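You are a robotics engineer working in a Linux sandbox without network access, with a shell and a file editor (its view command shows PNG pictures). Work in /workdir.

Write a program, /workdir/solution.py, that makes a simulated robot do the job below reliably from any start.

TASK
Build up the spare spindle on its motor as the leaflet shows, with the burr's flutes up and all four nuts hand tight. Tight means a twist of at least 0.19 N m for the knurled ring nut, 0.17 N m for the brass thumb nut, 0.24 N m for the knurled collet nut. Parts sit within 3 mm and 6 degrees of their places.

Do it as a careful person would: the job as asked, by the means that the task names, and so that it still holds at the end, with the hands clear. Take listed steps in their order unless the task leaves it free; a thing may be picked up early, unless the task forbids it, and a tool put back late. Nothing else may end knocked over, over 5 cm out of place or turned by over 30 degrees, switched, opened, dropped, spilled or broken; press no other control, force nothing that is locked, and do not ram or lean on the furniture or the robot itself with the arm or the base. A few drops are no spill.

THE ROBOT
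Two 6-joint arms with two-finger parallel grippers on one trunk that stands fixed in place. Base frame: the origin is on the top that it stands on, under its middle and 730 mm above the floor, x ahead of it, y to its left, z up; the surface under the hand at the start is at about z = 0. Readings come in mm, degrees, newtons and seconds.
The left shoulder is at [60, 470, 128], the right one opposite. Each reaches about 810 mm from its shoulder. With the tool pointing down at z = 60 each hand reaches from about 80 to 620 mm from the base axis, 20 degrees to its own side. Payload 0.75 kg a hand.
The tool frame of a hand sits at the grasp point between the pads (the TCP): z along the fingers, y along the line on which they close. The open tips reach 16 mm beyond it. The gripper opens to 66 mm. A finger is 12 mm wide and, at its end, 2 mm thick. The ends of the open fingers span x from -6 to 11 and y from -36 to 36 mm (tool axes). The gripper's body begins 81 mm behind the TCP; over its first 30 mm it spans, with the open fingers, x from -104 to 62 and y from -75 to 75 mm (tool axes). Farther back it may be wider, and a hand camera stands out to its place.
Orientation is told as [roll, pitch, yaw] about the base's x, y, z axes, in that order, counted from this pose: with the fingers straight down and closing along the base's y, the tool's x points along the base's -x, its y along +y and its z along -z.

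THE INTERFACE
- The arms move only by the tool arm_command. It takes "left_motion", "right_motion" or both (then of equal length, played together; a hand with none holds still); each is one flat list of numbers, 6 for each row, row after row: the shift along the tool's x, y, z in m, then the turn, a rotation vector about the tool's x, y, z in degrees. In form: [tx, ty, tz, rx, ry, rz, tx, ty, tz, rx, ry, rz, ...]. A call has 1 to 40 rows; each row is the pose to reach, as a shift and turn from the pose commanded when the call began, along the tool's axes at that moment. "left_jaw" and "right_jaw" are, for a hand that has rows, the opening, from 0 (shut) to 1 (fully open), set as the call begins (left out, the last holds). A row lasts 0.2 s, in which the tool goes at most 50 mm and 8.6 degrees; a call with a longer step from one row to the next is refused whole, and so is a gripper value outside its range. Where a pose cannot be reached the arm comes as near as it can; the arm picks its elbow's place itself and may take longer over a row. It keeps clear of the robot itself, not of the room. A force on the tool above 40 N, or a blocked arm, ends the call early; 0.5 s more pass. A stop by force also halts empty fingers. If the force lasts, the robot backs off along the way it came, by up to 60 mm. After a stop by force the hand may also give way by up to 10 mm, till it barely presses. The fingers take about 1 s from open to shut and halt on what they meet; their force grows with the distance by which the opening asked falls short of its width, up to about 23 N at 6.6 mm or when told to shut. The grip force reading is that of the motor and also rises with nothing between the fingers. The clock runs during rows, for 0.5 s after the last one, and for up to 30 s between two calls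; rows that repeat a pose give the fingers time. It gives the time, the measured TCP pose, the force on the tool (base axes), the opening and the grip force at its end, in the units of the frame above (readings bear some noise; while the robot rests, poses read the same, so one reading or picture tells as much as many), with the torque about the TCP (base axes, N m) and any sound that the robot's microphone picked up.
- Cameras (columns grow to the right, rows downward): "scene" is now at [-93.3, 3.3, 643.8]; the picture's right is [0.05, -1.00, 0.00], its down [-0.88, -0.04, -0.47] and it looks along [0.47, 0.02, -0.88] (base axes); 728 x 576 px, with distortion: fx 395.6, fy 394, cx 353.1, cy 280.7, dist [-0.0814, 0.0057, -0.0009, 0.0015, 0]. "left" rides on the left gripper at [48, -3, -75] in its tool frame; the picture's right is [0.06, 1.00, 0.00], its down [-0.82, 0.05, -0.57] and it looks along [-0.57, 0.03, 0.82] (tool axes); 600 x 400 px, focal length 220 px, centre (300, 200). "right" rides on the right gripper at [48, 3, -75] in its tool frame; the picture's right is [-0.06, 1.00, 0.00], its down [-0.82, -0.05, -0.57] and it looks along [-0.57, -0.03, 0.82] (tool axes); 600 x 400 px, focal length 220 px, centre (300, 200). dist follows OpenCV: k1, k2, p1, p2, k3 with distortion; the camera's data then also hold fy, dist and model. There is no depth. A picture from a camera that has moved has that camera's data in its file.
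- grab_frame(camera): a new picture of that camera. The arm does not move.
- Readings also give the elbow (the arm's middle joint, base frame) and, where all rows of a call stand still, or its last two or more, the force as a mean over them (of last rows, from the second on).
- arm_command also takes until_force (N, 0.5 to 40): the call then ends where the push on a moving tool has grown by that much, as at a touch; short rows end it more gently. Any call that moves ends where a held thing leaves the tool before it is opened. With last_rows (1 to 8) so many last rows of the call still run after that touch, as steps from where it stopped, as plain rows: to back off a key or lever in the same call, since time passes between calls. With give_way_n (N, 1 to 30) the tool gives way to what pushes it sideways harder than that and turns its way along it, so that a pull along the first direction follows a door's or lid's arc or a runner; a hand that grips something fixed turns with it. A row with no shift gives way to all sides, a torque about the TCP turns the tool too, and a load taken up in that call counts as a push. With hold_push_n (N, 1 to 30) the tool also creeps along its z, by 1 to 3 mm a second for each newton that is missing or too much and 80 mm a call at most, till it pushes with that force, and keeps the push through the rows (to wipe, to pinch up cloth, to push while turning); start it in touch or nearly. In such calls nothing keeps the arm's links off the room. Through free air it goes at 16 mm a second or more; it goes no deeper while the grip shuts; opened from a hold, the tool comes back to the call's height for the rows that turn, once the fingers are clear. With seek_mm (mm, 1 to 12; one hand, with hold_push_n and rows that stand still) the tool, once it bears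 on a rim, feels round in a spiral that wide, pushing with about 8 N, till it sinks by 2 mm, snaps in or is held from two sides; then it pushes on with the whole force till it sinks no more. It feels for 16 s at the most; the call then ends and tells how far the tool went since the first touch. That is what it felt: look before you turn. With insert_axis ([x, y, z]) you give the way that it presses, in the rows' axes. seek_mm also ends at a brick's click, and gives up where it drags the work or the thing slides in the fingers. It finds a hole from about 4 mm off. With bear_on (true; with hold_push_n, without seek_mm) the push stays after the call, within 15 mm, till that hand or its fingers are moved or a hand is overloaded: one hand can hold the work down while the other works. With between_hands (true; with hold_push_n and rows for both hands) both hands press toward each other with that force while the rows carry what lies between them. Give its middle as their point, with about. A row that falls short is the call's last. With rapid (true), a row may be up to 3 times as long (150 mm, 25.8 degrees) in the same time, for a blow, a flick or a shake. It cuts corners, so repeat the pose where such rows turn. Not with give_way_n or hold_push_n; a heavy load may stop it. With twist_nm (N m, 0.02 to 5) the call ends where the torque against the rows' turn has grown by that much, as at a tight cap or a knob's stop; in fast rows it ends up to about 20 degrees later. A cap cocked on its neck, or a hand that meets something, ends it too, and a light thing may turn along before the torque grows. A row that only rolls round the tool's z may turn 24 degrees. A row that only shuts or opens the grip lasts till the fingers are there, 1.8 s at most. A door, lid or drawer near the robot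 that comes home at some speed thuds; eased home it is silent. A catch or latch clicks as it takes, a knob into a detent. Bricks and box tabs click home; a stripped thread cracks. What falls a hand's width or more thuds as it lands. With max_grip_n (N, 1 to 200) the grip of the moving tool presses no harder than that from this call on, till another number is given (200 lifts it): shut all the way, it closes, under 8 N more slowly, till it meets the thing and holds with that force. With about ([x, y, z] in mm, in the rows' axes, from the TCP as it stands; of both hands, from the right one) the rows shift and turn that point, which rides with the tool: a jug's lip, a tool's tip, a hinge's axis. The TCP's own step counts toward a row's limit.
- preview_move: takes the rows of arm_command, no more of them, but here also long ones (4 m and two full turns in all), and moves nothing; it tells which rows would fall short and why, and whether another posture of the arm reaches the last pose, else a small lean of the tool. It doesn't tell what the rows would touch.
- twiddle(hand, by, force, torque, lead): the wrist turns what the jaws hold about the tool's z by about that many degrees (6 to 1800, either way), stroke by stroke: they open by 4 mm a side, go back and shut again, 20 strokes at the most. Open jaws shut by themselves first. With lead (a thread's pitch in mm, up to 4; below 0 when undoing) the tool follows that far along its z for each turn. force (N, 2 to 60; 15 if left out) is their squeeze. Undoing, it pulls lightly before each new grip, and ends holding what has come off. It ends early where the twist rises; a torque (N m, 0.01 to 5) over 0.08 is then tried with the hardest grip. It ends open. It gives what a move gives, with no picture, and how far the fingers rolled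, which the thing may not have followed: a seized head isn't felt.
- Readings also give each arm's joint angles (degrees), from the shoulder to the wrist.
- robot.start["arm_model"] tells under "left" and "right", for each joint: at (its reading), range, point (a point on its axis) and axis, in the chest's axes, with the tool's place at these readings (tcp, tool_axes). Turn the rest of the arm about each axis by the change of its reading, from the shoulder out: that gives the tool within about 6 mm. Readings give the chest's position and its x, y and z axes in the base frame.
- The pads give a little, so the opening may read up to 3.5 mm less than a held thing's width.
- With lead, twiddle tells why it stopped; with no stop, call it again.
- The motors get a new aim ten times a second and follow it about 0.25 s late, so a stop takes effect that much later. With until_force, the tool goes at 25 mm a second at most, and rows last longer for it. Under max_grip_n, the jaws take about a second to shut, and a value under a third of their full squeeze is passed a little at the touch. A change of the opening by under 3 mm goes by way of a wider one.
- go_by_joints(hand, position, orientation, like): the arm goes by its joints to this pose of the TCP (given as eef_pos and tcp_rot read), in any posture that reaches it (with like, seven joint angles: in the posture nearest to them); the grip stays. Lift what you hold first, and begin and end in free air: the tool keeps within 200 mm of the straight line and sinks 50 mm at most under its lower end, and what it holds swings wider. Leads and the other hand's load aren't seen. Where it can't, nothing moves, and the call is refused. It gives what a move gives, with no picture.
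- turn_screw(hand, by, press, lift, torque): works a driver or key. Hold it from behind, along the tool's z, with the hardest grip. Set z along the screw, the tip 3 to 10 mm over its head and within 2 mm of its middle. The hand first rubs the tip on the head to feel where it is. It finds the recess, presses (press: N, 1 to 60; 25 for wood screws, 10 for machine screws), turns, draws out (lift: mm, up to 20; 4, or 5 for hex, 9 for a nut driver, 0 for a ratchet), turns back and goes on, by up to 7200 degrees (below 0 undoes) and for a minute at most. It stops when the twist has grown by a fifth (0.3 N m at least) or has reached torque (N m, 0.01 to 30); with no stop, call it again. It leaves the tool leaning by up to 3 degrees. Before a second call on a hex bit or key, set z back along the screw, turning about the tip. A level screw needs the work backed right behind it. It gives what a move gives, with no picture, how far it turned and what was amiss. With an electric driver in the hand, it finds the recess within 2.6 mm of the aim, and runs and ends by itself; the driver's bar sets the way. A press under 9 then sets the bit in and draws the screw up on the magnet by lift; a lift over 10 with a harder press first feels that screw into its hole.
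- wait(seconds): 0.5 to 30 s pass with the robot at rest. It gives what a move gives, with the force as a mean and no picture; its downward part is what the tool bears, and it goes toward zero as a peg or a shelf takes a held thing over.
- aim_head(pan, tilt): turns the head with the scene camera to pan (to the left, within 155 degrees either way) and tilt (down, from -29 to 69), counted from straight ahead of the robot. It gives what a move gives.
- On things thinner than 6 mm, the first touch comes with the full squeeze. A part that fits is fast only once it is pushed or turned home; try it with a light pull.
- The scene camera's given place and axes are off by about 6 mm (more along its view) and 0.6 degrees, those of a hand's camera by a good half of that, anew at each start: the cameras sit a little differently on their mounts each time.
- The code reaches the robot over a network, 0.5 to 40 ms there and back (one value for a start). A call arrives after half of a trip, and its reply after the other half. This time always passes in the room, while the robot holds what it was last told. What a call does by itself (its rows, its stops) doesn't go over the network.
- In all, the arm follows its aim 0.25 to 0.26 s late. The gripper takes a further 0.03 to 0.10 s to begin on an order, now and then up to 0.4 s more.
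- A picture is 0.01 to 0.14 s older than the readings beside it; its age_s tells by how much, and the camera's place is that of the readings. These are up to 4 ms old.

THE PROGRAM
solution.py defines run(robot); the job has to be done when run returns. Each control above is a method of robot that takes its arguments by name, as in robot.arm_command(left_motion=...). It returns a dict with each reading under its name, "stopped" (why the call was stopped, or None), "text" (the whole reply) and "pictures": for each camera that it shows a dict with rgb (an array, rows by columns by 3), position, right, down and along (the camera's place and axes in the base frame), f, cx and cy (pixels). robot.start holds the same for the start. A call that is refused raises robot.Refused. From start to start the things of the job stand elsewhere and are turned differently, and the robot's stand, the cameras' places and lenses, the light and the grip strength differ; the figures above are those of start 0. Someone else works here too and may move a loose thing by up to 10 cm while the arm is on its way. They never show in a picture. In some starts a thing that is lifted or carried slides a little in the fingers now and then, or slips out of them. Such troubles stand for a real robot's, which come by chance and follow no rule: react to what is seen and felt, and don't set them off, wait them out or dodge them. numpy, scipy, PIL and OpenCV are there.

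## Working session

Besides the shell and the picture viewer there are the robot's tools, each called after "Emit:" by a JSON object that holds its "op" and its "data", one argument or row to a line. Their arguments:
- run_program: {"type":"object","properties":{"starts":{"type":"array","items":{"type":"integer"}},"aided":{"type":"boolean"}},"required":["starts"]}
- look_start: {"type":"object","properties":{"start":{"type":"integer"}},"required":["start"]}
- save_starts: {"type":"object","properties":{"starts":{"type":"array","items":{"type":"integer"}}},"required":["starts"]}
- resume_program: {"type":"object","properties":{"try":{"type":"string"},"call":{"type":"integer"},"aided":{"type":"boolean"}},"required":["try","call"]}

Start 0 reads:
time: 0.0
left_eef_pos: [299.7, 188.5, 320.4]
left_tcp_rot: [0.7, 0.5, -0.1]
left_wrist_force: [0.6, -0.1, 1.3]
left_wrist_torque: [0.04, 0.0, -0.02]
left_finger_gap: 65.9
left_finger_force: 0.1
left_joint angles: [49.6, 5.8, 0.0, 64.7, 0.0, 110.3, 49.4]
left_elbow: [118.2, 403.1, 419.8]
right_eef_pos: [300.9, -469.7, 325.2]
right_tcp_rot: [-0.1, 0.6, -0.1]
right_wrist_force: [-1.2, 0.2, 0.5]
right_wrist_torque: [-0.04, 0.03, -0.01]
right_finger_gap: 66.1
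right_finger_force: 0.1
right_joint angles: [0.1, -19.1, 0.0, 90.8, -0.1, 108.9, 0.1]
right_elbow: [17.0, -470.8, 429.0]
chest position: [0.2, 0.1, 128.0]
chest axes: [[1.0, 0.0, 0.0], [0.0, 1.0, 0.0], [0.0, 0.0, 1.0]]
head pan, tilt: [2.8, 62.2]
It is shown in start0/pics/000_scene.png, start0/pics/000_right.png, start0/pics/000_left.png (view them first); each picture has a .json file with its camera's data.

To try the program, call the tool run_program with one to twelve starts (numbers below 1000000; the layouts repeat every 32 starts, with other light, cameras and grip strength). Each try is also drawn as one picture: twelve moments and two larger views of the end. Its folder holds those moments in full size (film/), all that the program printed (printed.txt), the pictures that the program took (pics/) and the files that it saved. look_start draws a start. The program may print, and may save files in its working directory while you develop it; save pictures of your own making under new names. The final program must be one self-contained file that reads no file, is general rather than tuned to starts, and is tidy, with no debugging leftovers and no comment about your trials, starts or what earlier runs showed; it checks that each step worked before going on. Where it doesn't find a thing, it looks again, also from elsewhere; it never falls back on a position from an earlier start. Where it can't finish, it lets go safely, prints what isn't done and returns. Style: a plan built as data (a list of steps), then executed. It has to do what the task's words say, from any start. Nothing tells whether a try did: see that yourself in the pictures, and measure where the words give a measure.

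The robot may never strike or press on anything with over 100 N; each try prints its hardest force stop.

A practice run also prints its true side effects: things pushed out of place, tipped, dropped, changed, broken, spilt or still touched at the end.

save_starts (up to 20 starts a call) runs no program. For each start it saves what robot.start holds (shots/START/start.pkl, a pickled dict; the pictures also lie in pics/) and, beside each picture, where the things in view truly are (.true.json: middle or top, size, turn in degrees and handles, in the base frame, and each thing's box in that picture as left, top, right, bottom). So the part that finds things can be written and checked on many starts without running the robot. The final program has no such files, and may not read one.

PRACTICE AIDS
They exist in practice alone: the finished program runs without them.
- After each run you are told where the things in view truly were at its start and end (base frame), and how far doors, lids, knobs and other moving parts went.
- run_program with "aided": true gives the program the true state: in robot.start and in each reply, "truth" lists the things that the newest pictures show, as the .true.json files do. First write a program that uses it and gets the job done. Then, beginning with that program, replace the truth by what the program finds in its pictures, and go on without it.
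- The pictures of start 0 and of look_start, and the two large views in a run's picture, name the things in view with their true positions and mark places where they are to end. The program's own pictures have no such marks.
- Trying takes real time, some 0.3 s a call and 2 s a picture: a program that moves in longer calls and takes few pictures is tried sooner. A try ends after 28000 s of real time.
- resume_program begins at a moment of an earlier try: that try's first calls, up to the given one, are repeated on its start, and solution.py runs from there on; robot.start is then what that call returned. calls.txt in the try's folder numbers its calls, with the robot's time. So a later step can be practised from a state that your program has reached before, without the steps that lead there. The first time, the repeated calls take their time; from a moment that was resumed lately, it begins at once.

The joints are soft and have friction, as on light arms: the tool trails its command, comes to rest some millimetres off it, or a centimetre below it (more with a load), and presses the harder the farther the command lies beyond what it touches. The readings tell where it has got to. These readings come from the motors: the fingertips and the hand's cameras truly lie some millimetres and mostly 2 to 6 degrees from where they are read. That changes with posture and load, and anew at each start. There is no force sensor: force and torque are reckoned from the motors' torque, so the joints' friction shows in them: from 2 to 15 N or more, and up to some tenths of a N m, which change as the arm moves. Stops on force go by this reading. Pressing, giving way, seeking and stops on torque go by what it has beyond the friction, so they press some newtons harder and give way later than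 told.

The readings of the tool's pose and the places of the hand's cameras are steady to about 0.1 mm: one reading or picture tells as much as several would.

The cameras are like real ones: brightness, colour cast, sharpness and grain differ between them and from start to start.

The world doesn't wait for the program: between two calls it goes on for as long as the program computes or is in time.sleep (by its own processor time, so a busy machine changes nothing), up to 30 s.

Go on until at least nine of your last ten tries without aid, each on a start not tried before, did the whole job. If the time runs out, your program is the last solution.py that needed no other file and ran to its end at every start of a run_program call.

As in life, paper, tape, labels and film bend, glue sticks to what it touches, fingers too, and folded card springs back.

```bash
cd /workdir; ls -laR . | head -50; cat start0/pics/*.json; nproc; free -g; python3 -c "import cv2, scipy, numpy; print(cv2.__version__, scipy.__version__, numpy.__version__)"
```

```text
.:
total 16
drwxr-xr-x  4 agent agent 4096 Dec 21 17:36 .
drwxr-xr-x 22 root  root  4096 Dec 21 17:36 ..
drwxr-xr-x  2 agent agent 4096 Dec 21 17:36 pics
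drwxr-xr-x  3 agent agent 4096 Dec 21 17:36 start0

./pics:
total 8
drwxr-xr-x 2 agent agent 4096 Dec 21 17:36 .
drwxr-xr-x 4 agent agent 4096 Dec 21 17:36 ..

./start0:
total 12
drwxr-xr-x 3 agent agent 4096 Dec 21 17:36 .
drwxr-xr-x 4 agent agent 4096 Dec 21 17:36 ..
drwxr-xr-x 2 agent agent 4096 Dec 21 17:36 pics

./start0/pics:
total 1108
drwxr-xr-x 2 agent agent   4096 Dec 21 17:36 .
drwxr-xr-x 3 agent agent   4096 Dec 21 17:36 ..
-rw-r--r-- 1 agent agent    194 Jan  1  1970 000_left.json
-rw-r--r-- 1 agent agent 304797 Jan  1  1970 000_left.png
-rw-r--r-- 1 agent agent    198 Jan  1  1970 000_right.json
-rw-r--r-- 1 agent agent 288652 Jan  1  1970 000_right.png
-rw-r--r-- 1 agent agent    271 Jan  1  1970 000_scene.json
-rw-r--r-- 1 agent agent 515390 Jan  1  1970 000_scene.png
{"position": [252.5, 184.7, 394.9], "right": [-0.0579, 0.9983, 0.0111], "down": [0.8227, 0.0414, 0.5669], "along": [0.5655, 0.042, -0.8237], "f": 220.4, "cx": 300.0, "cy": 200.0, "age_s": 0.102}{"position": [253.6, -466.8, 399.9], "right": [0.0607, 0.9981, -0.0027], "down": [0.8233, -0.0486, 0.5656], "along": [0.5643, -0.0365, -0.8248], "f": 220.4, "cx": 300.0, "cy": 200.0, "age_s": 0.121}{"position": [-93.3, 3.3, 643.8], "right": [0.0496, -0.9988, 0.0], "down": [-0.8837, -0.0439, -0.466], "along": [0.4655, 0.0231, -0.8848], "f": 395.6, "cx": 353.1, "cy": 280.7, "fy": 394.0, "dist": [-0.0814, 0.0057, -0.0009, 0.0015, 0], "model": "radial", "age_s": 0.102}2
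               total        used        free      shared  buff/cache   available
Mem:               3           0           3           0           0           3
Swap:              0           0           0
4.12.0 1.16.1 2.3.5
```

View /workdir/start0/pics/000_scene.png

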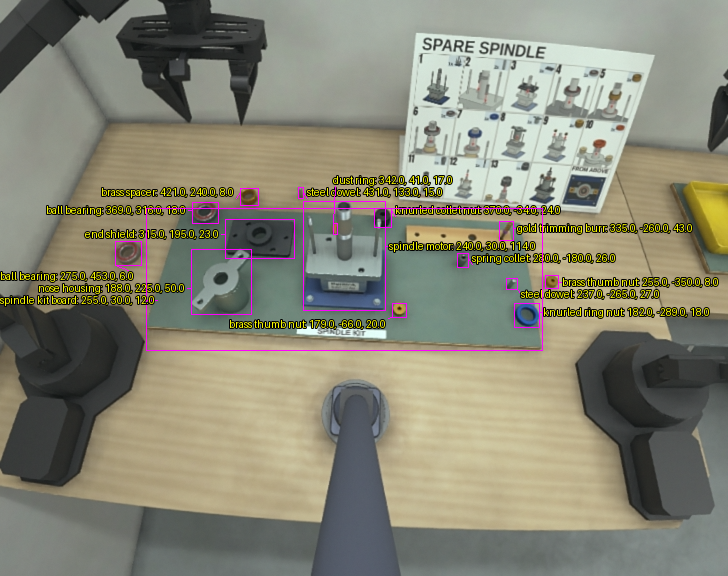

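View /workdir/start0/pics/000_right.png

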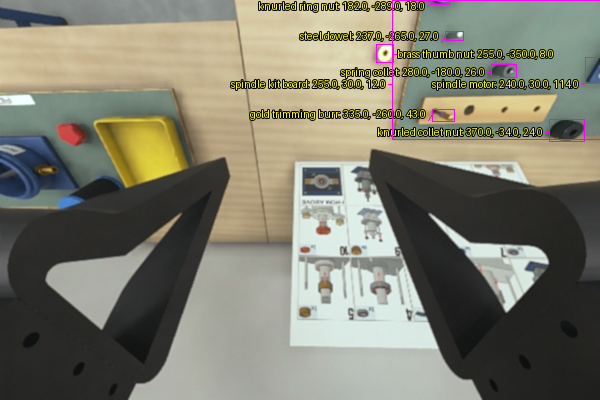

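View /workdir/start0/pics/000_left.png

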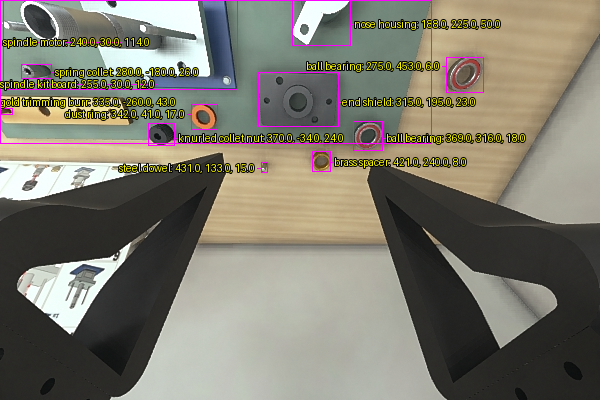

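Emit:
{"op": "save_starts", "data": {
  "starts": [0,1,2,3,4,5,6,7,8,9,10,11,12,13,14,15,16,17,18,19]
}}

```text
shots/0: start.pkl, pics/000_scene.true.json, pics/000_right.true.json, pics/000_left.true.json
shots/1: start.pkl, pics/000_scene.true.json, pics/000_right.true.json, pics/000_left.true.json
shots/2: start.pkl, pics/000_scene.true.json, pics/000_right.true.json, pics/000_left.true.json
shots/3: start.pkl, pics/000_scene.true.json, pics/000_right.true.json, pics/000_left.true.json
shots/4: start.pkl, pics/000_scene.true.json, pics/000_right.true.json, pics/000_left.true.json
shots/5: start.pkl, pics/000_scene.true.json, pics/000_right.true.json, pics/000_left.true.json
shots/6: start.pkl, pics/000_scene.true.json, pics/000_right.true.json, pics/000_left.true.json
shots/7: start.pkl, pics/000_scene.true.json, pics/000_right.true.json, pics/000_left.true.json
shots/8: start.pkl, pics/000_scene.true.json, pics/000_right.true.json, pics/000_left.true.json
shots/9: start.pkl, pics/000_scene.true.json, pics/000_right.true.json, pics/000_left.true.json
shots/10: start.pkl, pics/000_scene.true.json, pics/000_right.true.json, pics/000_left.true.json
shots/11: start.pkl, pics/000_scene.true.json, pics/000_right.true.json, pics/000_left.true.json
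shots/12: start.pkl, pics/000_scene.true.json, pics/000_right.true.json, pics/000_left.true.json
shots/13: start.pkl, pics/000_scene.true.json, pics/000_right.true.json, pics/000_left.true.json
shots/14: start.pkl, pics/000_scene.true.json, pics/000_right.true.json, pics/000_left.true.json
shots/15: start.pkl, pics/000_scene.true.json, pics/000_right.true.json, pics/000_left.true.json
shots/16: start.pkl, pics/000_scene.true.json, pics/000_right.true.json, pics/000_left.true.json
shots/17: start.pkl, pics/000_scene.true.json, pics/000_right.true.json, pics/000_left.true.json
shots/18: start.pkl, pics/000_scene.true.json, pics/000_right.true.json, pics/000_left.true.json
shots/19: start.pkl, pics/000_scene.true.json, pics/000_right.true.json, pics/000_left.true.json
```

Emit:
{"op": "look_start", "data": {
  "start": 1
}}

```text
time: 0.0
left_eef_pos: [264.2, 117.6, 320.7]
left_tcp_rot: [0.7, 0.4, -0.2]
left_wrist_force: [0.2, -0.5, 0.7]
left_wrist_torque: [-0.01, 0.04, 0.0]
left_finger_gap: 66.1
left_finger_force: 0.1
left_joint angles: [59.9, 14.8, 0.0, 52.1, 0.0, 113.9, 59.7]
left_elbow: [128.9, 353.1, 403.5]
right_eef_pos: [272.4, -95.5, 319.8]
right_tcp_rot: [-0.8, 0.5, 0.3]
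right_wrist_force: [0.3, -0.5, -0.1]
right_wrist_torque: [0.02, -0.03, 0.03]
right_finger_gap: 65.9
right_finger_force: 0.0
right_joint angles: [60.4, 21.5, 0.0, 42.0, 0.1, 117.5, 60.1]
right_elbow: [143.3, -327.5, 385.4]
chest position: [-0.0, 0.1, 127.9]
chest axes: [[1.0, 0.0004, 0.0], [-0.0004, 1.0, 0.0], [0.0, 0.0, 1.0]]
head pan, tilt: [0.2, 68.8]
pictures: runs/002_start1/pics/000_scene.png, runs/002_start1/pics/000_right.png, runs/002_start1/pics/000_left.png
```

Emit:
{"op": "save_starts", "data": {
  "starts": [20,21,22,23,24,25,26,27,28,29,30,31,32,33,34,35]
}}

```text
shots/20: start.pkl, pics/000_scene.true.json, pics/000_right.true.json, pics/000_left.true.json
shots/21: start.pkl, pics/000_scene.true.json, pics/000_right.true.json, pics/000_left.true.json
shots/22: start.pkl, pics/000_scene.true.json, pics/000_right.true.json, pics/000_left.true.json
shots/23: start.pkl, pics/000_scene.true.json, pics/000_right.true.json, pics/000_left.true.json
shots/24: start.pkl, pics/000_scene.true.json, pics/000_right.true.json, pics/000_left.true.json
shots/25: start.pkl, pics/000_scene.true.json, pics/000_right.true.json, pics/000_left.true.json
shots/26: start.pkl, pics/000_scene.true.json, pics/000_right.true.json, pics/000_left.true.json
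shots/27: start.pkl, pics/000_scene.true.json, pics/000_right.true.json, pics/000_left.true.json
shots/28: start.pkl, pics/000_scene.true.json, pics/000_right.true.json, pics/000_left.true.json
shots/29: start.pkl, pics/000_scene.true.json, pics/000_right.true.json, pics/000_left.true.json
shots/30: start.pkl, pics/000_scene.true.json, pics/000_right.true.json, pics/000_left.true.json
shots/31: start.pkl, pics/000_scene.true.json, pics/000_right.true.json, pics/000_left.true.json
shots/32: start.pkl, pics/000_scene.true.json, pics/000_right.true.json, pics/000_left.true.json
shots/33: start.pkl, pics/000_scene.true.json, pics/000_right.true.json, pics/000_left.true.json
shots/34: start.pkl, pics/000_scene.true.json, pics/000_right.true.json, pics/000_left.true.json
shots/35: start.pkl, pics/000_scene.true.json, pics/000_right.true.json, pics/000_left.true.json
```

```bash
cd /workdir; cat shots/0/pics/000_scene.true.json; echo; python3 -c "
import pickle
s=pickle.load(open('shots/0/start.pkl','rb'))
for k,v in s.items():
    if k!='pictures': print(k, ':', v)
    else:
        for c,p in v.items(): print(c, {a:(b if a!='rgb' else b.shape) for a,b in p.items()})
"
```

```text
{"time_s": 0.0, "things": [{"name": "steel dowel", "centre": [431.0, 133.0, 15.0], "size": [8.0, 8.0, 30.0], "yaw": -173.0, "tilt": 0, "foot_top_z": [0.0, 30.0], "box": [298, 187, 303, 198]}, {"name": "steel dowel", "centre": [237.0, -265.0, 27.0], "size": [8.0, 8.0, 30.0], "yaw": 54.0, "tilt": 0, "foot_top_z": [12.0, 42.0], "box": [506, 278, 517, 289]}, {"name": "end shield", "centre": [315.0, 195.0, 23.0], "size": [120.0, 76.0, 22.0], "yaw": -90.0, "tilt": 0, "foot_top_z": [12.0, 34.0], "box": [225, 219, 294, 258]}, {"name": "ball bearing", "centre": [369.0, 316.0, 18.0], "size": [47.0, 47.0, 12.0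], "yaw": 41.0, "tilt": 0, "foot_top_z": [12.0, 24.0], "box": [192, 202, 218, 223]}, {"name": "ball bearing", "centre": [275.0, 453.0, 6.0], "size": [47.0, 47.0, 12.0], "yaw": -129.0, "tilt": 0, "foot_top_z": [0.0, 12.0], "box": [115, 241, 141, 265]}, {"name": "brass spacer", "centre": [421.0, 240.0, 8.0], "size": [34.0, 34.0, 16.0], "yaw": 28.0, "tilt": 0, "foot_top_z": [0.0, 16.0], "box": [240, 188, 258, 205]}, {"name": "nose housing", "centre": [188.0, 225.0, 50.0], "size": [120.0, 58.0, 76.0], "yaw": 150.0, "tilt": 0, "foot_top_z": [12.0, 88.0], "box": [191, 249, 251, 314]}, {"name": "dust ring", "centre": [342.0, 41.0, 17.0], "size": [38.0, 38.0, 10.0], "yaw": 95.0, "tilt": 0, "foot_top_z": [12.0, 22.0], "box": [333, 223, 337, 234]}, {"name": "spring collet", "centre": [280.0, -180.0, 26.0], "size": [17.0, 17.0, 27.0], "yaw": -89.0, "tilt": 0, "foot_top_z": [12.0, 39.0], "box": [457, 253, 468, 267]}, {"name": "gold trimming burr", "centre": [335.0, -260.0, 43.0], "size": [9.0, 9.0, 62.0], "yaw": -90.0, "tilt": 0, "foot_top_z": [12.0, 74.0], "box": [499, 221, 513, 240]}, {"name": "knurled ring nut", "centre": [182.0, -289.0, 18.0], "size": [40.0, 40.0, 11.0], "yaw": 91.0, "tilt": 0, "foot_top_z": [12.0, 23.0], "box": [514, 303, 539, 327]}, {"name": "brass thumb nut", "centre": [255.0, -350.0, 8.0], "size": [22.0, 22.0, 15.0], "yaw": 137.0, "tilt": 0, "foot_top_z": [0.0, 15.0], "box": [545, 275, 558, 288]}, {"name": "brass thumb nut", "centre": [179.0, -66.0, 20.0], "size": [22.0, 22.0, 15.0], "yaw": -8.0, "tilt": 0, "foot_top_z": [12.0, 27.0], "box": [392, 303, 406, 317]}, {"name": "knurled collet nut", "centre": [370.0, -34.0, 24.0], "size": [32.0, 32.0, 24.0], "yaw": -29.0, "tilt": 0, "foot_top_z": [12.0, 36.0], "box": [374, 208, 391, 227]}, {"name": "spindle motor",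 "centre": [240.0, 30.0, 114.0], "size": [140.0, 120.0, 204.0], "yaw": -90.0, "tilt": 0, "foot_top_z": [12.0, 217.0], "box": [303, 201, 385, 310]}, {"name": "spindle kit board", "centre": [255.0, 30.0, 12.0], "size": [680.0, 260.0, 24.0], "yaw": -90.0, "tilt": 0, "foot_top_z": [0.0, 24.0], "box": [146, 208, 542, 350]}]}
stopped : None
text : time: 0.0
left_eef_pos: [299.7, 188.5, 320.4]
left_tcp_rot: [0.7, 0.5, -0.1]
left_wrist_force: [0.6, -0.1, 1.3]
left_wrist_torque: [0.04, 0.0, -0.02]
left_finger_gap: 65.9
left_finger_force: 0.1
left_joint angles: [49.6, 5.8, 0.0, 64.7, 0.0, 110.3, 49.4]
left_elbow: [118.2, 403.1, 419.8]
right_eef_pos: [300.9, -469.7, 325.2]
right_tcp_rot: [-0.1, 0.6, -0.1]
right_wrist_force: [-1.2, 0.2, 0.5]
right_wrist_torque: [-0.04, 0.03, -0.01]
right_finger_gap: 66.1
right_finger_force: 0.1
right_joint angles: [0.1, -19.1, 0.0, 90.8, -0.1, 108.9, 0.1]
right_elbow: [17.0, -470.8, 429.0]
chest position: [0.2, 0.1, 128.0]
chest axes: [[1.0, 0.0, 0.0], [0.0, 1.0, 0.0], [0.0, 0.0, 1.0]]
head pan, tilt: [2.8, 62.2]
time : 0.0
left_eef_pos : [299.7, 188.5, 320.4]
left_tcp_rot : [0.7, 0.5, -0.1]
left_wrist_force : [0.6, -0.1, 1.3]
left_wrist_torque : [0.04, 0.0, -0.02]
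left_finger_gap : 65.9
left_finger_force : 0.1
left_joint angles : [49.6, 5.8, 0.0, 64.7, 0.0, 110.3, 49.4]
left_elbow : [118.2, 403.1, 419.8]
right_eef_pos : [300.9, -469.7, 325.2]
right_tcp_rot : [-0.1, 0.6, -0.1]
right_wrist_force : [-1.2, 0.2, 0.5]
right_wrist_torque : [-0.04, 0.03, -0.01]
right_finger_gap : 66.1
right_finger_force : 0.1
right_joint angles : [0.1, -19.1, 0.0, 90.8, -0.1, 108.9, 0.1]
right_elbow : [17.0, -470.8, 429.0]
chest position : [0.2, 0.1, 128.0]
chest axes : [[1.0, 0.0, 0.0], [0.0, 1.0, 0.0], [0.0, 0.0, 1.0]]
head pan, tilt : [2.8, 62.2]
scene {'position': array([-93.3,   3.3, 643.8]), 'right': array([ 0.0496, -0.9988,  0.    ]), 'down': array([-0.8837, -0.0439, -0.466 ]), 'along': array([ 0.4655,  0.0231, -0.8848]), 'f': 395.6, 'cx': 353.1, 'cy': 280.7, 'fy': 394.0, 'dist': array([-0.0814,  0.0057, -0.0009,  0.0015,  0.    ]), 'model': 'radial', 'age_s': 0.102, 'rgb': (576, 728, 3)}
right {'position': array([ 253.6, -466.8,  399.9]), 'right': array([ 0.0607,  0.9981, -0.0027]), 'down': array([ 0.8233, -0.0486,  0.5656]), 'along': array([ 0.5643, -0.0365, -0.8248]), 'f': 220.4, 'cx': 300.0, 'cy': 200.0, 'age_s': 0.121, 'rgb': (400, 600, 3)}
left {'position': array([252.5, 184.7, 394.9]), 'right': array([-0.0579,  0.9983,  0.0111]), 'down': array([0.8227, 0.0414, 0.5669]), 'along': array([ 0.5655,  0.042 , -0.8237]), 'f': 220.4, 'cx': 300.0, 'cy': 200.0, 'age_s': 0.102, 'rgb': (400, 600, 3)}
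arm_model : {'left': {'at': [49.6, 5.83, 0.0, 64.74, 0.01, 110.32, 49.42], 'range': [[-175.0, 175.0], [-104.0, 70.0], [0.0, 0.0], [2.0, 178.0], [-175.0, 175.0], [-105.0, 126.0], [-175.0, 175.0]], 'point': [[60.0, 470.0, -48.0], [60.0, 470.0, 0.0], [60.0, 470.0, 0.0], [118.2, 401.7, 292.4], [240.4, 258.0, 359.0], [301.5, 186.2, 392.2], [300.5, 187.5, 287.5]], 'axis': [[0.0, 0.0, -1.0], [0.7615, 0.6482, 0.0], [0.0, 0.0, 0.0], [0.7615, 0.6482, 0.0], [-0.6113, 0.7181, -0.3327], [0.7615, 0.6481, -0.0002], [0.0102, -0.0117, 0.9999]], 'slides': [False, False, False, False, False, False, False], 'tcp': [299.6, 188.6, 192.5], 'tool_axes': [[-1.0, 0.0022, 0.0094], [0.0023, 0.9999, 0.0117], [-0.0094, 0.0117, -0.9999]]}, 'right': {'at': [0.12, -19.08, 0.0, 90.84, -0.07, 108.89, 0.14], 'range': [[-175.0, 175.0], [-104.0, 70.0], [0.0, 0.0], [2.0, 178.0], [-175.0, 175.0], [-105.0, 126.0], [-175.0, 175.0]], 'point': [[60.0, -470.0, -48.0], [60.0, -470.0, 0.0], [60.0, -470.0, 0.0], [18.2, -470.1, 303.0], [208.2, -469.7, 365.6], [303.1, -469.5, 396.9], [302.0, -469.6, 292.2]], 'axis': [[0.0, 0.0, 1.0], [-0.0021, 1.0, 0.0], [0.0, 0.0, 0.0], [-0.0021, 1.0, 0.0], [0.9498, 0.002, 0.313], [-0.0017, 1.0, -0.0012], [-0.0114, -0.0012, -0.9999]], 'slides': [False, False, False, False, False, False, False], 'tcp': [300.9, -469.7, 197.2], 'tool_axes': [[-0.9999, 0.0015, 0.0106], [0.0015, 1.0, -0.0012], [-0.0106, -0.0012, -0.9999]]}}
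```

View /workdir/runs/002_start1/pics/000_scene.png

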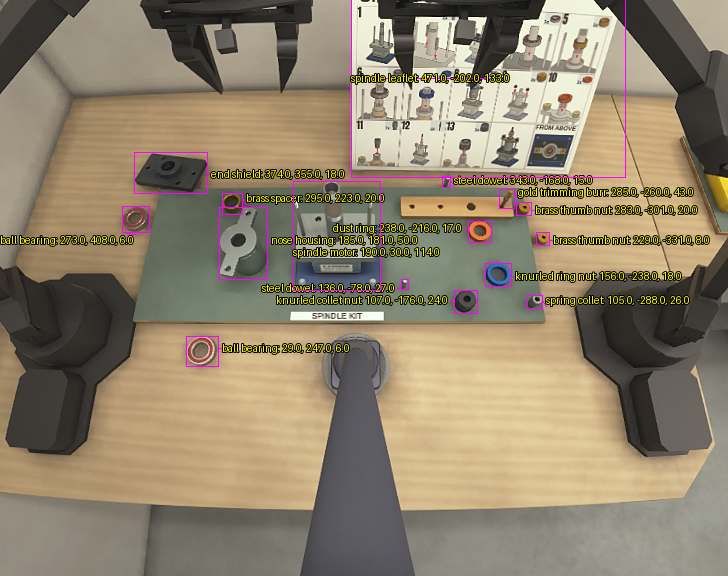

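```bash
cd /workdir; cat > tab.py <<'E'
import json,glob,collections,pickle
import numpy as np
by=collections.defaultdict(list)
for s in range(36):
    seen={}
    for c in ['scene','left','right']:
        for t in json.load(open(f'shots/{s}/pics/000_{c}.true.json'))['things']:
            seen[(t['name'],tuple(t['centre']))]=t
    for k,t in seen.items(): by[k[0]].append((s,t))
for n,l in by.items():
    print(n,len(l),set(tuple(t['size']) for s,t in l),set(t['tilt'] for s,t in l), set(k for s,t in l for k in t))
    print('  ',' '.join(f"{s}:({t['centre'][0]:.0f},{t['centre'][1]:.0f},{t['foot_top_z'][0]:.0f},{t['yaw']:.0f})" for s,t in l))
for s in range(36):
    p=pickle.load(open(f'shots/{s}/start.pkl','rb'))
    print(s,p['left_eef_pos'],p['right_eef_pos'],p['head pan, tilt'],p['pictures']['scene']['position'],p['pictures']['scene']['f'],p['pictures']['left']['f'],p['arm_model']['left']['point'][1], p['chest position'])
E
python3 tab.py
```

```text
steel dowel 72 {(8.0, 8.0, 30.0)} {0, 90, 27} {'tilt', 'size', 'foot_top_z', 'box', 'yaw', 'centre', 'name'}
   0:(431,133,0,-173) 0:(237,-265,12,54) 1:(136,-78,12,6) 1:(343,-168,0,131) 2:(466,10,0,-178) 2:(461,44,0,-133) 3:(158,-249,-2,-90) 3:(200,-21,12,38) 4:(426,-49,12,51) 4:(357,-206,12,19) 5:(372,105,12,-91) 5:(403,119,12,-89) 6:(323,-199,12,-174) 6:(451,-200,0,175) 7:(460,-323,0,162) 7:(361,-178,12,-48) 8:(411,91,12,-40) 8:(190,34,12,-67) 9:(140,-178,0,-112) 9:(201,-150,12,58) 10:(265,-171,12,-109) 10:(212,-181,12,-54) 11:(202,4,12,159) 11:(136,-176,0,153) 12:(484,-11,0,-131) 12:(187,-25,12,-128) 13:(337,45,12,170) 13:(215,-234,12,153) 14:(354,-287,12,-127) 14:(452,-234,-1,-91) 15:(350,165,-1,-94) 15:(242,-334,0,-72) 16:(172,-263,-1,22) 16:(452,-232,0,-16) 17:(335,-149,12,-109) 17:(390,-331,0,-157) 18:(144,124,12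,-45) 18:(152,-144,12,-169) 19:(253,-197,12,-141) 19:(218,-67,12,-136) 20:(266,-308,12,-15) 20:(303,-83,12,26) 21:(483,53,0,107) 21:(387,-337,0,-163) 22:(440,-236,0,174) 22:(333,-222,12,-4) 23:(451,-83,-1,90) 23:(185,99,12,-135) 24:(363,-327,-1,0) 24:(251,-217,12,-167) 25:(323,-308,12,54) 25:(473,20,0,-176) 26:(194,-94,12,170) 26:(451,-99,-2,-89) 27:(161,-106,12,17) 27:(258,-306,12,-14) 28:(201,-43,12,55) 28:(168,105,0,-147) 29:(349,-357,0,-25) 29:(300,-186,12,-68) 30:(203,-18,12,-133) 30:(248,-243,12,-137) 31:(340,-70,0,28) 31:(343,82,0,-134) 32:(431,133,0,-173) 32:(237,-265,12,54) 33:(136,-78,12,6) 33:(343,-168,0,131) 34:(466,10,0,-178) 34:(461,44,0,-133) 35:(158,-249,-2,-90) 35:(200,-21,12,38)
end shield 36 {(120.0, 76.0, 22.0)} {0, 6, 7, 8, 9, 10, 11} {'tilt', 'size', 'foot_top_z', 'box', 'yaw', 'centre', 'name'}
   0:(315,195,12,-90) 1:(374,355,0,79) 2:(430,177,12,-75) 3:(139,294,0,-40) 4:(481,171,0,136) 5:(374,221,12,-14) 6:(306,212,12,-35) 7:(462,263,0,103) 8:(365,195,12,-90) 9:(459,52,0,34) 10:(146,168,0,-4) 11:(447,102,0,148) 12:(317,196,12,116) 13:(406,135,0,-135) 14:(473,303,0,-31) 15:(343,63,0,-68) 16:(461,183,0,-14) 17:(429,400,0,-168) 18:(390,53,0,-132) 19:(483,137,0,-170) 20:(208,416,0,42) 21:(265,222,12,-134) 22:(306,194,12,18) 23:(146,236,0,61) 24:(461,346,0,-96) 25:(449,195,0,144) 26:(398,216,12,-5) 27:(254,341,12,-33) 28:(326,199,12,-171) 29:(315,195,12,-90) 30:(365,195,12,-90) 31:(265,195,12,-90) 32:(315,195,12,-90) 33:(374,355,0,79) 34:(430,177,12,-75) 35:(139,294,0,-40)
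ball bearing 72 {(47.0, 47.0, 12.0)} {0, 16, 17, 18, 20, 22, 24, 25, 27} {'tilt', 'size', 'foot_top_z', 'box', 'yaw', 'centre', 'name'}
   0:(369,316,12,41) 0:(275,453,0,-129) 1:(273,408,0,73) 1:(29,247,0,-31) 2:(232,422,0,-59) 2:(234,285,12,-180) 3:(343,364,12,-34) 3:(553,45,0,-132) 4:(431,53,12,-174) 4:(220,402,0,-146) 5:(61,170,0,-131) 5:(469,403,0,-20) 6:(290,470,0,-158) 6:(193,379,-2,-101) 7:(360,456,0,-1) 7:(157,180,-2,-73) 8:(88,208,0,95) 8:(474,347,0,135) 9:(65,224,0,168) 9:(499,179,0,-18) 10:(396,274,12,76) 10:(529,199,0,50) 11:(189,207,12,-87) 11:(412,252,12,28) 12:(371,440,0,166) 12:(156,187,-2,-78) 13:(330,367,12,-74) 13:(283,148,12,-93) 14:(412,44,12,-113) 14:(156,191,-2,155) 15:(78,323,12,-112) 15:(240,255,12,-147) 16:(63,291,0,29) 16:(557,300,0,-72) 17:(161,268,-2,-17) 17:(250,462,0,-2) 18:(35,234,0,144) 18:(471,213,0,93) 19:(372,252,12,-115) 19:(483,329,0,-139) 20:(332,392,-2,167) 20:(577,239,0,-164) 21:(452,300,-3,-113) 21:(66,163,0,-75) 22:(472,276,0,51) 22:(158,250,-2,155) 23:(207,413,0,-26) 23:(471,421,0,-160) 24:(324,378,-1,-96) 24:(215,342,12,-129) 25:(169,198,-2,99) 25:(392,381,-3,-19) 26:(56,328,0,-90) 26:(228,237,12,63) 27:(384,74,0,-116) 27:(465,233,0,87) 28:(77,338,0,25) 28:(503,212,0,53) 29:(432,-49,0,-71) 29:(403,419,0,71) 30:(234,341,12,6) 30:(500,110,0,123) 31:(389,200,0,-15) 31:(-5,314,0,86) 32:(369,316,12,41) 32:(275,453,0,-129) 33:(273,408,0,73) 33:(29,247,0,-31) 34:(232,422,0,-59) 34:(234,285,12,-180) 35:(343,364,12,-34) 35:(553,45,0,-132)
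brass spacer 36 {(34.0, 34.0, 16.0)} {0, 27, 28, 22} {'tilt', 'size', 'foot_top_z', 'box', 'yaw', 'centre', 'name'}
   0:(421,240,0,28) 1:(295,223,12,-62) 2:(447,329,-3,-58) 3:(453,230,0,177) 4:(252,277,12,-55) 5:(237,353,12,-84) 6:(163,130,-3,55) 7:(334,166,12,7) 8:(245,360,12,-175) 9:(376,245,12,5) 10:(350,134,12,-178) 11:(477,320,0,-105) 12:(270,306,12,178) 13:(405,276,0,-76) 14:(454,185,0,178) 15:(367,276,0,134) 16:(222,411,0,-173) 17:(185,345,12,-90) 18:(410,255,0,-4) 19:(131,145,0,1) 20:(403,414,0,-127) 21:(478,142,0,-8) 22:(182,405,0,109) 23:(469,316,0,-149) 24:(152,276,0,102) 25:(307,323,12,22) 26:(250,409,0,-32) 27:(37,323,0,130) 28:(303,381,-2,170) 29:(232,386,-2,-117) 30:(139,210,0,-86) 31:(325,294,12,-66) 32:(421,240,0,28) 33:(295,223,12,-62) 34:(447,329,-3,-58) 35:(453,230,0,177)
nose housing 36 {(120.0, 58.0, 76.0)} {0, 90, 20, 82} {'tilt', 'size', 'foot_top_z', 'box', 'yaw', 'centre', 'name'}
   0:(188,225,12,150) 1:(185,181,12,-12) 2:(131,229,0,-32) 3:(335,240,12,13) 4:(478,397,-17,-51) 5:(255,195,12,-90) 6:(470,208,0,-88) 7:(126,334,0,-15) 8:(224,238,12,-178) 9:(308,413,0,-89) 10:(255,410,0,-90) 11:(180,366,-10,-105) 12:(133,307,0,173) 13:(105,283,-25,-163) 14:(254,435,-17,-173) 15:(78,217,12,19) 16:(298,310,12,-165) 17:(255,195,12,-90) 18:(264,349,12,83) 19:(136,325,0,22) 20:(92,113,-17,111) 21:(299,419,0,-178) 22:(471,102,0,81) 23:(502,10,-17,83) 24:(337,258,12,-118) 25:(255,195,12,-90) 26:(465,338,0,-148) 27:(100,221,12,-48) 28:(84,200,-17,104) 29:(459,211,-12,-86) 30:(483,287,0,175) 31:(110,187,12,33) 32:(188,225,12,150) 33:(185,181,12,-12) 34:(131,229,0,-32) 35:(335,240,12,13)
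dust ring 36 {(38.0, 38.0, 10.0)} {0, 34, 35, 36, 37, 38, 23, 26} {'tilt', 'size', 'foot_top_z', 'box', 'yaw', 'centre', 'name'}
   0:(342,41,12,95) 1:(238,-216,12,77) 2:(198,-255,12,10) 3:(273,-385,0,-74) 4:(380,-320,-3,37) 5:(89,-111,0,-3) 6:(306,-388,0,154) 7:(295,-234,12,104) 8:(193,89,12,83) 9:(261,-192,12,-34) 10:(32,-116,0,28) 11:(278,-133,12,-47) 12:(289,-383,0,-11) 13:(177,-131,12,-157) 14:(242,-324,-1,170) 15:(88,-339,0,136) 16:(387,-54,12,163) 17:(439,63,-3,153) 18:(300,-375,0,-123) 19:(491,-10,0,131) 20:(277,-257,12,89) 21:(322,-119,12,51) 22:(74,-76,0,-74) 23:(439,-269,-5,-127) 24:(249,-114,12,5) 25:(387,-21,12,-10) 26:(279,-370,0,177) 27:(332,-284,12,87) 28:(170,-195,-2,-81) 29:(76,-126,0,-159) 30:(438,-42,0,-89) 31:(70,-223,-3,-107) 32:(342,41,12,95) 33:(238,-216,12,77) 34:(198,-255,12,10) 35:(273,-385,0,-74)
spring collet 36 {(17.0, 17.0, 27.0)} {0, 83, 86} {'tilt', 'size', 'foot_top_z', 'box', 'yaw', 'centre', 'name'}
   0:(280,-180,12,-89) 1:(105,-288,12,-154) 2:(416,-72,12,28) 3:(421,50,12,104) 4:(268,-65,12,76) 5:(427,-170,12,146) 6:(233,-303,12,-12) 7:(448,-48,0,-155) 8:(327,-279,12,85) 9:(345,-334,-4,-26) 10:(440,-317,0,-143) 11:(279,-226,12,-139) 12:(346,-178,12,95) 13:(115,-147,0,113) 14:(438,-344,0,-16) 15:(29,-121,0,157) 16:(456,34,0,-176) 17:(412,-75,12,93) 18:(397,-308,0,92) 19:(379,4,12,8) 20:(388,-297,12,140) 21:(244,-113,12,72) 22:(264,-299,12,144) 23:(160,-138,-6,-98) 24:(333,-94,12,-23) 25:(453,-169,0,-133) 26:(427,-36,12,-156) 27:(134,-229,12,154) 28:(449,-65,-3,92) 29:(400,66,-4,80) 30:(288,-302,12,78) 31:(383,-8,0,-41) 32:(280,-180,12,-89) 33:(105,-288,12,-154) 34:(416,-72,12,28) 35:(421,50,12,104)
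gold trimming burr 36 {(9.0, 9.0, 62.0)} {0} {'tilt', 'size', 'foot_top_z', 'box', 'yaw', 'centre', 'name'}
   0:(335,-260,12,-90) 1:(285,-260,12,-90) 2:(385,-260,12,-90) 3:(385,-260,12,-90) 4:(385,-260,12,-90) 5:(385,-260,12,-90) 6:(385,-260,12,-90) 7:(385,-260,12,-90) 8:(385,-260,12,-90) 9:(385,-260,12,-90) 10:(385,-260,12,-90) 11:(385,-260,12,-90) 12:(385,-260,12,-90) 13:(335,-260,12,-90) 14:(385,-260,12,-90) 15:(285,-260,12,-90) 16:(385,-260,12,-90) 17:(385,-260,12,-90) 18:(335,-260,12,-90) 19:(385,-260,12,-90) 20:(385,-260,12,-90) 21:(385,-260,12,-90) 22:(385,-260,12,-90) 23:(385,-260,12,-90) 24:(385,-260,12,-90) 25:(385,-260,12,-90) 26:(385,-260,12,-90) 27:(285,-260,12,-90) 28:(385,-260,12,-90) 29:(335,-260,12,-90) 30:(385,-260,12,-90) 31:(285,-260,12,-90) 32:(335,-260,12,-90) 33:(285,-260,12,-90) 34:(385,-260,12,-90) 35:(385,-260,12,-90)
knurled ring nut 36 {(40.0, 40.0, 11.0)} {0, 33, 20, 31} {'tilt', 'size', 'foot_top_z', 'box', 'yaw', 'centre', 'name'}
   0:(182,-289,12,91) 1:(156,-238,12,24) 2:(352,-368,0,116) 3:(474,53,0,53) 4:(236,188,12,-36) 5:(224,-127,12,36) 6:(159,-245,-3,-49) 7:(186,-240,12,-101) 8:(460,208,0,16) 9:(193,-218,12,-116) 10:(283,229,12,16) 11:(498,-5,0,155) 12:(170,-174,-1,-96) 13:(465,20,0,-114) 14:(228,-246,12,-35) 15:(93,30,12,170) 16:(247,-205,12,122) 17:(232,-299,12,100) 18:(320,202,12,74) 19:(303,-333,0,133) 20:(126,-244,0,-135) 21:(249,-245,12,97) 22:(338,-138,12,137) 23:(256,-251,12,22) 24:(409,-315,-3,158) 25:(429,-236,12,171) 26:(308,-159,12,63) 27:(331,-144,12,171) 28:(272,-176,12,38) 29:(208,199,12,180) 30:(401,42,12,-23) 31:(186,-157,12,78) 32:(182,-289,12,91) 33:(156,-238,12,24) 34:(352,-368,0,116) 35:(474,53,0,53)
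brass thumb nut 72 {(22.0, 22.0, 15.0)} {0, 45, 47, 180, 52, 56, 90} {'tilt', 'size', 'foot_top_z', 'box', 'yaw', 'centre', 'name'}
   0:(255,-350,0,137) 0:(179,-66,12,-8) 1:(229,-331,0,84) 1:(283,-301,12,-143) 2:(241,179,12,-82) 2:(140,-176,0,-56) 3:(130,-119,0,-61) 3:(375,-68,12,128) 4:(326,-166,12,20) 4:(314,-305,12,9) 5:(354,-158,12,172) 5:(445,-265,-6,139) 6:(446,-113,0,-174) 6:(374,-338,0,-180) 7:(449,135,0,-121) 7:(137,-169,0,23) 8:(447,53,0,146) 8:(429,-94,12,-18) 9:(352,149,12,82) 9:(160,130,-3,-88) 10:(319,-96,12,-127) 10:(317,-338,0,98) 11:(214,-70,12,-32) 11:(330,-307,12,-72) 12:(390,-320,-6,-36) 12:(218,-294,12,105) 13:(92,-192,0,27) 13:(218,-321,0,108) 14:(273,-93,12,-70) 14:(308,-186,12,-147) 15:(246,-178,12,-138) 15:(333,-256,12,-89) 16:(178,206,12,-124) 16:(385,73,12,23) 17:(446,-249,0,110) 17:(308,-320,-6,-143) 18:(85,144,0,-79) 18:(367,-134,12,-172) 19:(399,-295,12,179) 19:(191,-190,12,-113) 20:(424,-16,12,152) 20:(449,-238,-4,-91) 21:(451,50,-3,-96) 21:(159,-254,0,-161) 22:(428,-273,12,-43) 22:(216,-257,12,-75) 23:(194,-188,12,39) 23:(268,-340,0,62) 24:(127,206,0,49) 24:(388,43,12,-53) 25:(447,54,0,35) 25:(156,128,0,-63) 26:(464,21,0,-28) 26:(197,-198,12,167) 27:(211,-131,12,106) 27:(230,-73,12,-98) 28:(425,-267,12,-66) 28:(446,-171,0,166) 29:(344,-14,12,147) 29:(84,-200,0,32) 30:(422,-185,12,70) 30:(181,138,12,-11) 31:(292,102,12,-124) 31:(191,-320,-5,64) 32:(255,-350,0,137) 32:(179,-66,12,-8) 33:(229,-331,0,84) 33:(283,-301,12,-143) 34:(241,179,12,-82) 34:(140,-176,0,-56) 35:(130,-119,0,-61) 35:(375,-68,12,128)
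knurled collet nut 36 {(32.0, 32.0, 24.0)} {0, 90} {'tilt', 'size', 'foot_top_z', 'box', 'yaw', 'centre', 'name'}
   0:(370,-34,12,-29) 1:(107,-176,12,-152) 2:(263,-303,12,-51) 3:(140,-212,0,-102) 4:(148,-218,0,-144) 5:(416,42,12,-118) 6:(253,-234,12,10) 7:(259,-75,12,118) 8:(401,-342,0,-120) 9:(269,-336,-4,-180) 10:(479,0,0,-171) 11:(182,-264,12,165) 12:(419,-62,12,107) 13:(133,-246,12,-93) 14:(252,-174,12,-64) 15:(77,-213,12,116) 16:(461,-269,-4,95) 17:(307,-87,12,38) 18:(285,-209,12,-77) 19:(428,-340,0,-73) 20:(288,-348,0,-77) 21:(434,-240,12,85) 22:(228,-170,12,-8) 23:(412,-333,0,-127) 24:(240,-327,0,112) 25:(259,-289,12,-122) 26:(274,-270,12,-57) 27:(243,-264,12,37) 28:(335,-231,12,125) 29:(167,-187,12,162) 30:(338,-194,12,35) 31:(289,-10,12,-126) 32:(370,-34,12,-29) 33:(107,-176,12,-152) 34:(263,-303,12,-51) 35:(140,-212,0,-102)
spindle motor 36 {(140.0, 120.0, 204.0)} {0} {'tilt', 'size', 'foot_top_z', 'box', 'yaw', 'centre', 'name'}
   0:(240,30,12,-90) 1:(190,30,12,-90) 2:(290,30,12,-90) 3:(290,30,12,-90) 4:(290,30,12,-90) 5:(290,30,12,-90) 6:(290,30,12,-90) 7:(290,30,12,-90) 8:(290,30,12,-90) 9:(290,30,12,-90) 10:(290,30,12,-90) 11:(290,30,12,-90) 12:(290,30,12,-90) 13:(240,30,12,-90) 14:(290,30,12,-90) 15:(190,30,12,-90) 16:(290,30,12,-90) 17:(290,30,12,-90) 18:(240,30,12,-90) 19:(290,30,12,-90) 20:(290,30,12,-90) 21:(290,30,12,-90) 22:(290,30,12,-90) 23:(290,30,12,-90) 24:(290,30,12,-90) 25:(290,30,12,-90) 26:(290,30,12,-90) 27:(190,30,12,-90) 28:(290,30,12,-90) 29:(240,30,12,-90) 30:(290,30,12,-90) 31:(190,30,12,-90) 32:(240,30,12,-90) 33:(190,30,12,-90) 34:(290,30,12,-90) 35:(290,30,12,-90)
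spindle kit board 27 {(680.0, 260.0, 24.0)} {0} {'tilt', 'size', 'foot_top_z', 'box', 'yaw', 'centre', 'name'}
   0:(255,30,0,-90) 2:(305,30,0,-90) 3:(305,30,0,-90) 4:(305,30,0,-90) 5:(305,30,0,-90) 6:(305,30,0,-90) 7:(305,30,0,-90) 8:(305,30,0,-90) 9:(305,30,0,-90) 10:(305,30,0,-90) 11:(305,30,0,-90) 12:(305,30,0,-90) 14:(305,30,0,-90) 16:(305,30,0,-90) 17:(305,30,0,-90) 19:(305,30,0,-90) 20:(305,30,0,-90) 21:(305,30,0,-90) 23:(305,30,0,-90) 24:(305,30,0,-90) 25:(305,30,0,-90) 26:(305,30,0,-90) 27:(205,30,0,-90) 28:(305,30,0,-90) 32:(255,30,0,-90) 34:(305,30,0,-90) 35:(305,30,0,-90)
spindle leaflet 9 {(420.0, 193.0, 265.0)} {0} {'tilt', 'size', 'foot_top_z', 'box', 'yaw', 'centre', 'name'}
   1:(471,-202,0,-91) 13:(518,-318,0,-88) 15:(465,-253,0,-88) 18:(524,-270,0,-90) 22:(574,-270,0,-90) 29:(507,-319,0,-89) 30:(581,-295,0,-89) 31:(477,-263,0,-88) 33:(471,-202,0,-91)
0 [299.7, 188.5, 320.4] [300.9, -469.7, 325.2] [2.8, 62.2] [-93.3   3.3 643.8] 395.6 220.4 [60.0, 470.0, 0.0] [0.2, 0.1, 128.0]
1 [264.2, 117.6, 320.7] [272.4, -95.5, 319.8] [0.2, 68.8] [-1.020e+02  1.000e-01  6.367e+02] 401.1 220.4 [60.0, 470.0, 0.0] [-0.0, 0.1, 127.9]
2 [299.6, 187.7, 320.8] [273.9, -92.5, 319.8] [10.3, 66.4] [-99.7  11.  639.2] 374.1 220.4 [60.0, 470.0, 0.0] [-0.0, 0.1, 128.1]
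3 [253.7, 138.9, 320.8] [275.0, -88.2, 319.9] [4.0, 58.7] [-89.    4.9 648.1] 396.7 220.4 [60.0, 470.0, 0.0] [0.1, 0.1, 128.0]
4 [266.1, 112.2, 320.5] [297.7, -190.4, 321.2] [8.0, 63.2] [-95.1   9.  642.7] 396.4 220.4 [60.0, 470.0, 0.0] [0.0, 0.1, 128.0]
5 [270.0, 102.7, 320.3] [274.4, -89.5, 320.3] [5.3, 62.4] [-93.7   6.1 643.6] 398.4 220.4 [60.0, 470.0, 0.0] [-0.1, -0.0, 127.9]
6 [279.0, 73.1, 320.2] [304.5, -178.8, 320.7] [7.9, 61.9] [-93.4   9.3 644.2] 368.0 220.4 [60.0, 470.0, 0.0] [-0.0, -0.1, 128.0]
7 [304.4, 180.4, 320.7] [276.1, -85.3, 319.9] [7.5, 59.5] [-90.3   9.1 647.2] 350.0 220.4 [60.0, 470.0, 0.0] [-0.2, 0.0, 127.9]
8 [310.0, 170.4, 320.4] [272.3, -95.6, 319.8] [12.4, 50.8] [-82.   17.1 658.5] 346.0 220.4 [60.0, 470.0, 0.0] [0.0, 0.0, 128.3]
9 [282.1, 213.6, 321.0] [300.8, -470.4, 325.0] [-0.9, 60.1] [-90.6  -1.1 646.4] 352.8 220.4 [60.0, 470.0, 0.0] [0.1, -0.1, 128.0]
10 [266.4, 112.6, 320.3] [256.5, -132.6, 320.3] [9.7, 62.5] [-94.5  11.1 643.5] 391.5 220.4 [60.0, 470.0, 0.0] [-0.0, -0.1, 128.0]
11 [259.7, 127.0, 320.2] [300.4, -469.8, 324.8] [15.7, 58.4] [-91.1  19.4 648.5] 363.9 220.4 [60.0, 470.0, 0.0] [0.1, -0.1, 127.9]
12 [296.7, 192.3, 320.8] [276.2, -84.9, 319.9] [0.8, 59.2] [-89.5   1.  647.4] 396.2 220.4 [60.0, 470.0, 0.0] [0.2, -0.0, 128.0]
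13 [297.1, 192.0, 320.5] [300.9, -470.0, 325.7] [6.4, 61.7] [-93.    7.5 644.3] 385.8 220.4 [60.0, 470.0, 0.0] [0.0, 0.0, 128.1]
14 [300.4, 470.0, 324.7] [309.1, -171.9, 320.4] [12.2, 56.6] [-88.1  15.6 650.7] 386.5 220.4 [60.0, 470.0, 0.0] [0.0, -0.0, 128.0]
15 [304.3, 181.1, 320.5] [300.6, -470.1, 325.3] [9.0, 68.8] [-102.7    9.1  636.7] 351.5 220.4 [60.0, 470.0, 0.0] [-0.1, 0.1, 128.1]
16 [304.0, 180.6, 320.4] [269.8, -103.1, 320.2] [14.6, 58.1] [-90.4  18.1 648.9] 368.2 220.4 [60.0, 470.0, 0.0] [0.1, 0.0, 128.0]
17 [271.4, 99.6, 320.3] [310.2, -168.9, 320.6] [6.9, 53.8] [-83.8   9.3 654.4] 389.5 220.4 [60.0, 470.0, 0.0] [-0.1, -0.1, 127.9]
18 [312.6, 278.6, 342.2] [300.6, -470.5, 325.1] [0.2, 58.3] [-8.840e+01  3.000e-01  6.485e+02] 410.2 220.4 [60.0, 470.0, 0.0] [-0.0, 0.2, 128.0]
19 [270.3, 101.7, 320.2] [258.1, -129.8, 320.4] [6.8, 57.9] [-88.5   8.5 649.1] 416.8 220.4 [60.0, 470.0, 0.0] [-0.1, -0.1, 128.1]
20 [275.7, 84.2, 320.2] [300.6, -186.2, 320.9] [8.1, 60.3] [-91.4   9.7 646.1] 396.3 220.4 [60.0, 470.0, 0.0] [0.0, -0.1, 127.9]
21 [254.0, 137.5, 320.7] [271.4, -96.8, 320.4] [7.6, 61.3] [-92.6   9.  645. ] 394.0 220.4 [60.0, 470.0, 0.0] [-0.1, 0.1, 127.9]
22 [300.4, 469.9, 325.0] [287.0, -206.4, 321.1] [8.6, 65.1] [-97.7   9.3 640.5] 369.9 220.4 [60.0, 470.0, 0.0] [-0.0, 0.2, 128.2]
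23 [273.4, 93.8, 319.7] [295.3, -194.2, 321.7] [4.6, 58.1] [-88.4   5.8 648.8] 408.3 220.4 [60.0, 470.0, 0.0] [0.0, -0.1, 127.9]
24 [260.6, 124.7, 320.5] [266.0, -111.3, 320.6] [2.7, 58.7] [-88.9   3.4 648.1] 364.8 220.4 [60.0, 470.0, 0.0] [-0.2, -0.0, 128.2]
25 [272.2, 96.6, 320.2] [273.8, -91.0, 320.3] [3.2, 57.1] [-87.    4.2 650.1] 406.7 220.4 [60.0, 470.0, 0.0] [-0.1, -0.0, 127.9]
26 [301.5, 184.8, 320.7] [280.2, -71.2, 319.9] [9.6, 61.3] [-93.   11.3 644.9] 347.6 220.4 [60.0, 470.0, 0.0] [-0.0, -0.0, 128.0]
27 [271.7, 97.9, 320.6] [261.3, -123.2, 320.4] [3.3, 63.4] [-94.8   3.6 642.5] 366.4 220.4 [60.0, 470.0, 0.0] [0.1, -0.0, 128.0]
28 [255.4, 135.2, 320.8] [274.9, -89.3, 319.9] [10.7, 60.6] [-92.4  12.7 645.7] 397.1 220.4 [60.0, 470.0, 0.0] [0.0, -0.1, 128.0]
29 [300.6, 469.8, 325.4] [316.8, -273.5, 321.4] [-5.1, 54.3] [-84.   -6.8 653.8] 350.6 220.4 [60.0, 470.0, 0.0] [-0.0, 0.1, 128.1]
30 [302.2, 289.8, 321.6] [300.7, -469.8, 324.9] [4.2, 51.1] [-80.5   5.8 658.1] 377.2 220.4 [60.0, 470.0, 0.0] [-0.0, 0.0, 128.1]
31 [300.7, 469.8, 324.5] [281.8, -213.3, 321.1] [0.0, 65.6] [-97.7  -0.  640. ] 373.4 220.4 [60.0, 470.0, 0.0] [-0.0, -0.1, 127.9]
32 [306.7, 176.5, 320.2] [301.0, -469.8, 325.0] [8.4, 65.8] [-98.6   9.  639.8] 417.4 220.4 [60.0, 470.0, 0.0] [0.1, -0.0, 127.9]
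33 [275.1, 88.6, 320.6] [269.1, -103.2, 320.2] [5.0, 64.1] [-95.9   5.6 641.7] 421.8 220.4 [60.0, 470.0, 0.0] [0.1, -0.0, 127.9]
34 [293.4, 197.0, 321.1] [274.7, -89.5, 319.9] [2.5, 61.2] [-92.   3. 645.] 377.0 220.4 [60.0, 470.0, 0.0] [0.1, -0.1, 128.1]
35 [269.0, 105.3, 320.4] [263.8, -116.7, 320.0] [6.4, 65.2] [-97.5   7.1 640.5] 350.1 220.4 [60.0, 470.0, 0.0] [-0.0, -0.2, 127.9]
```

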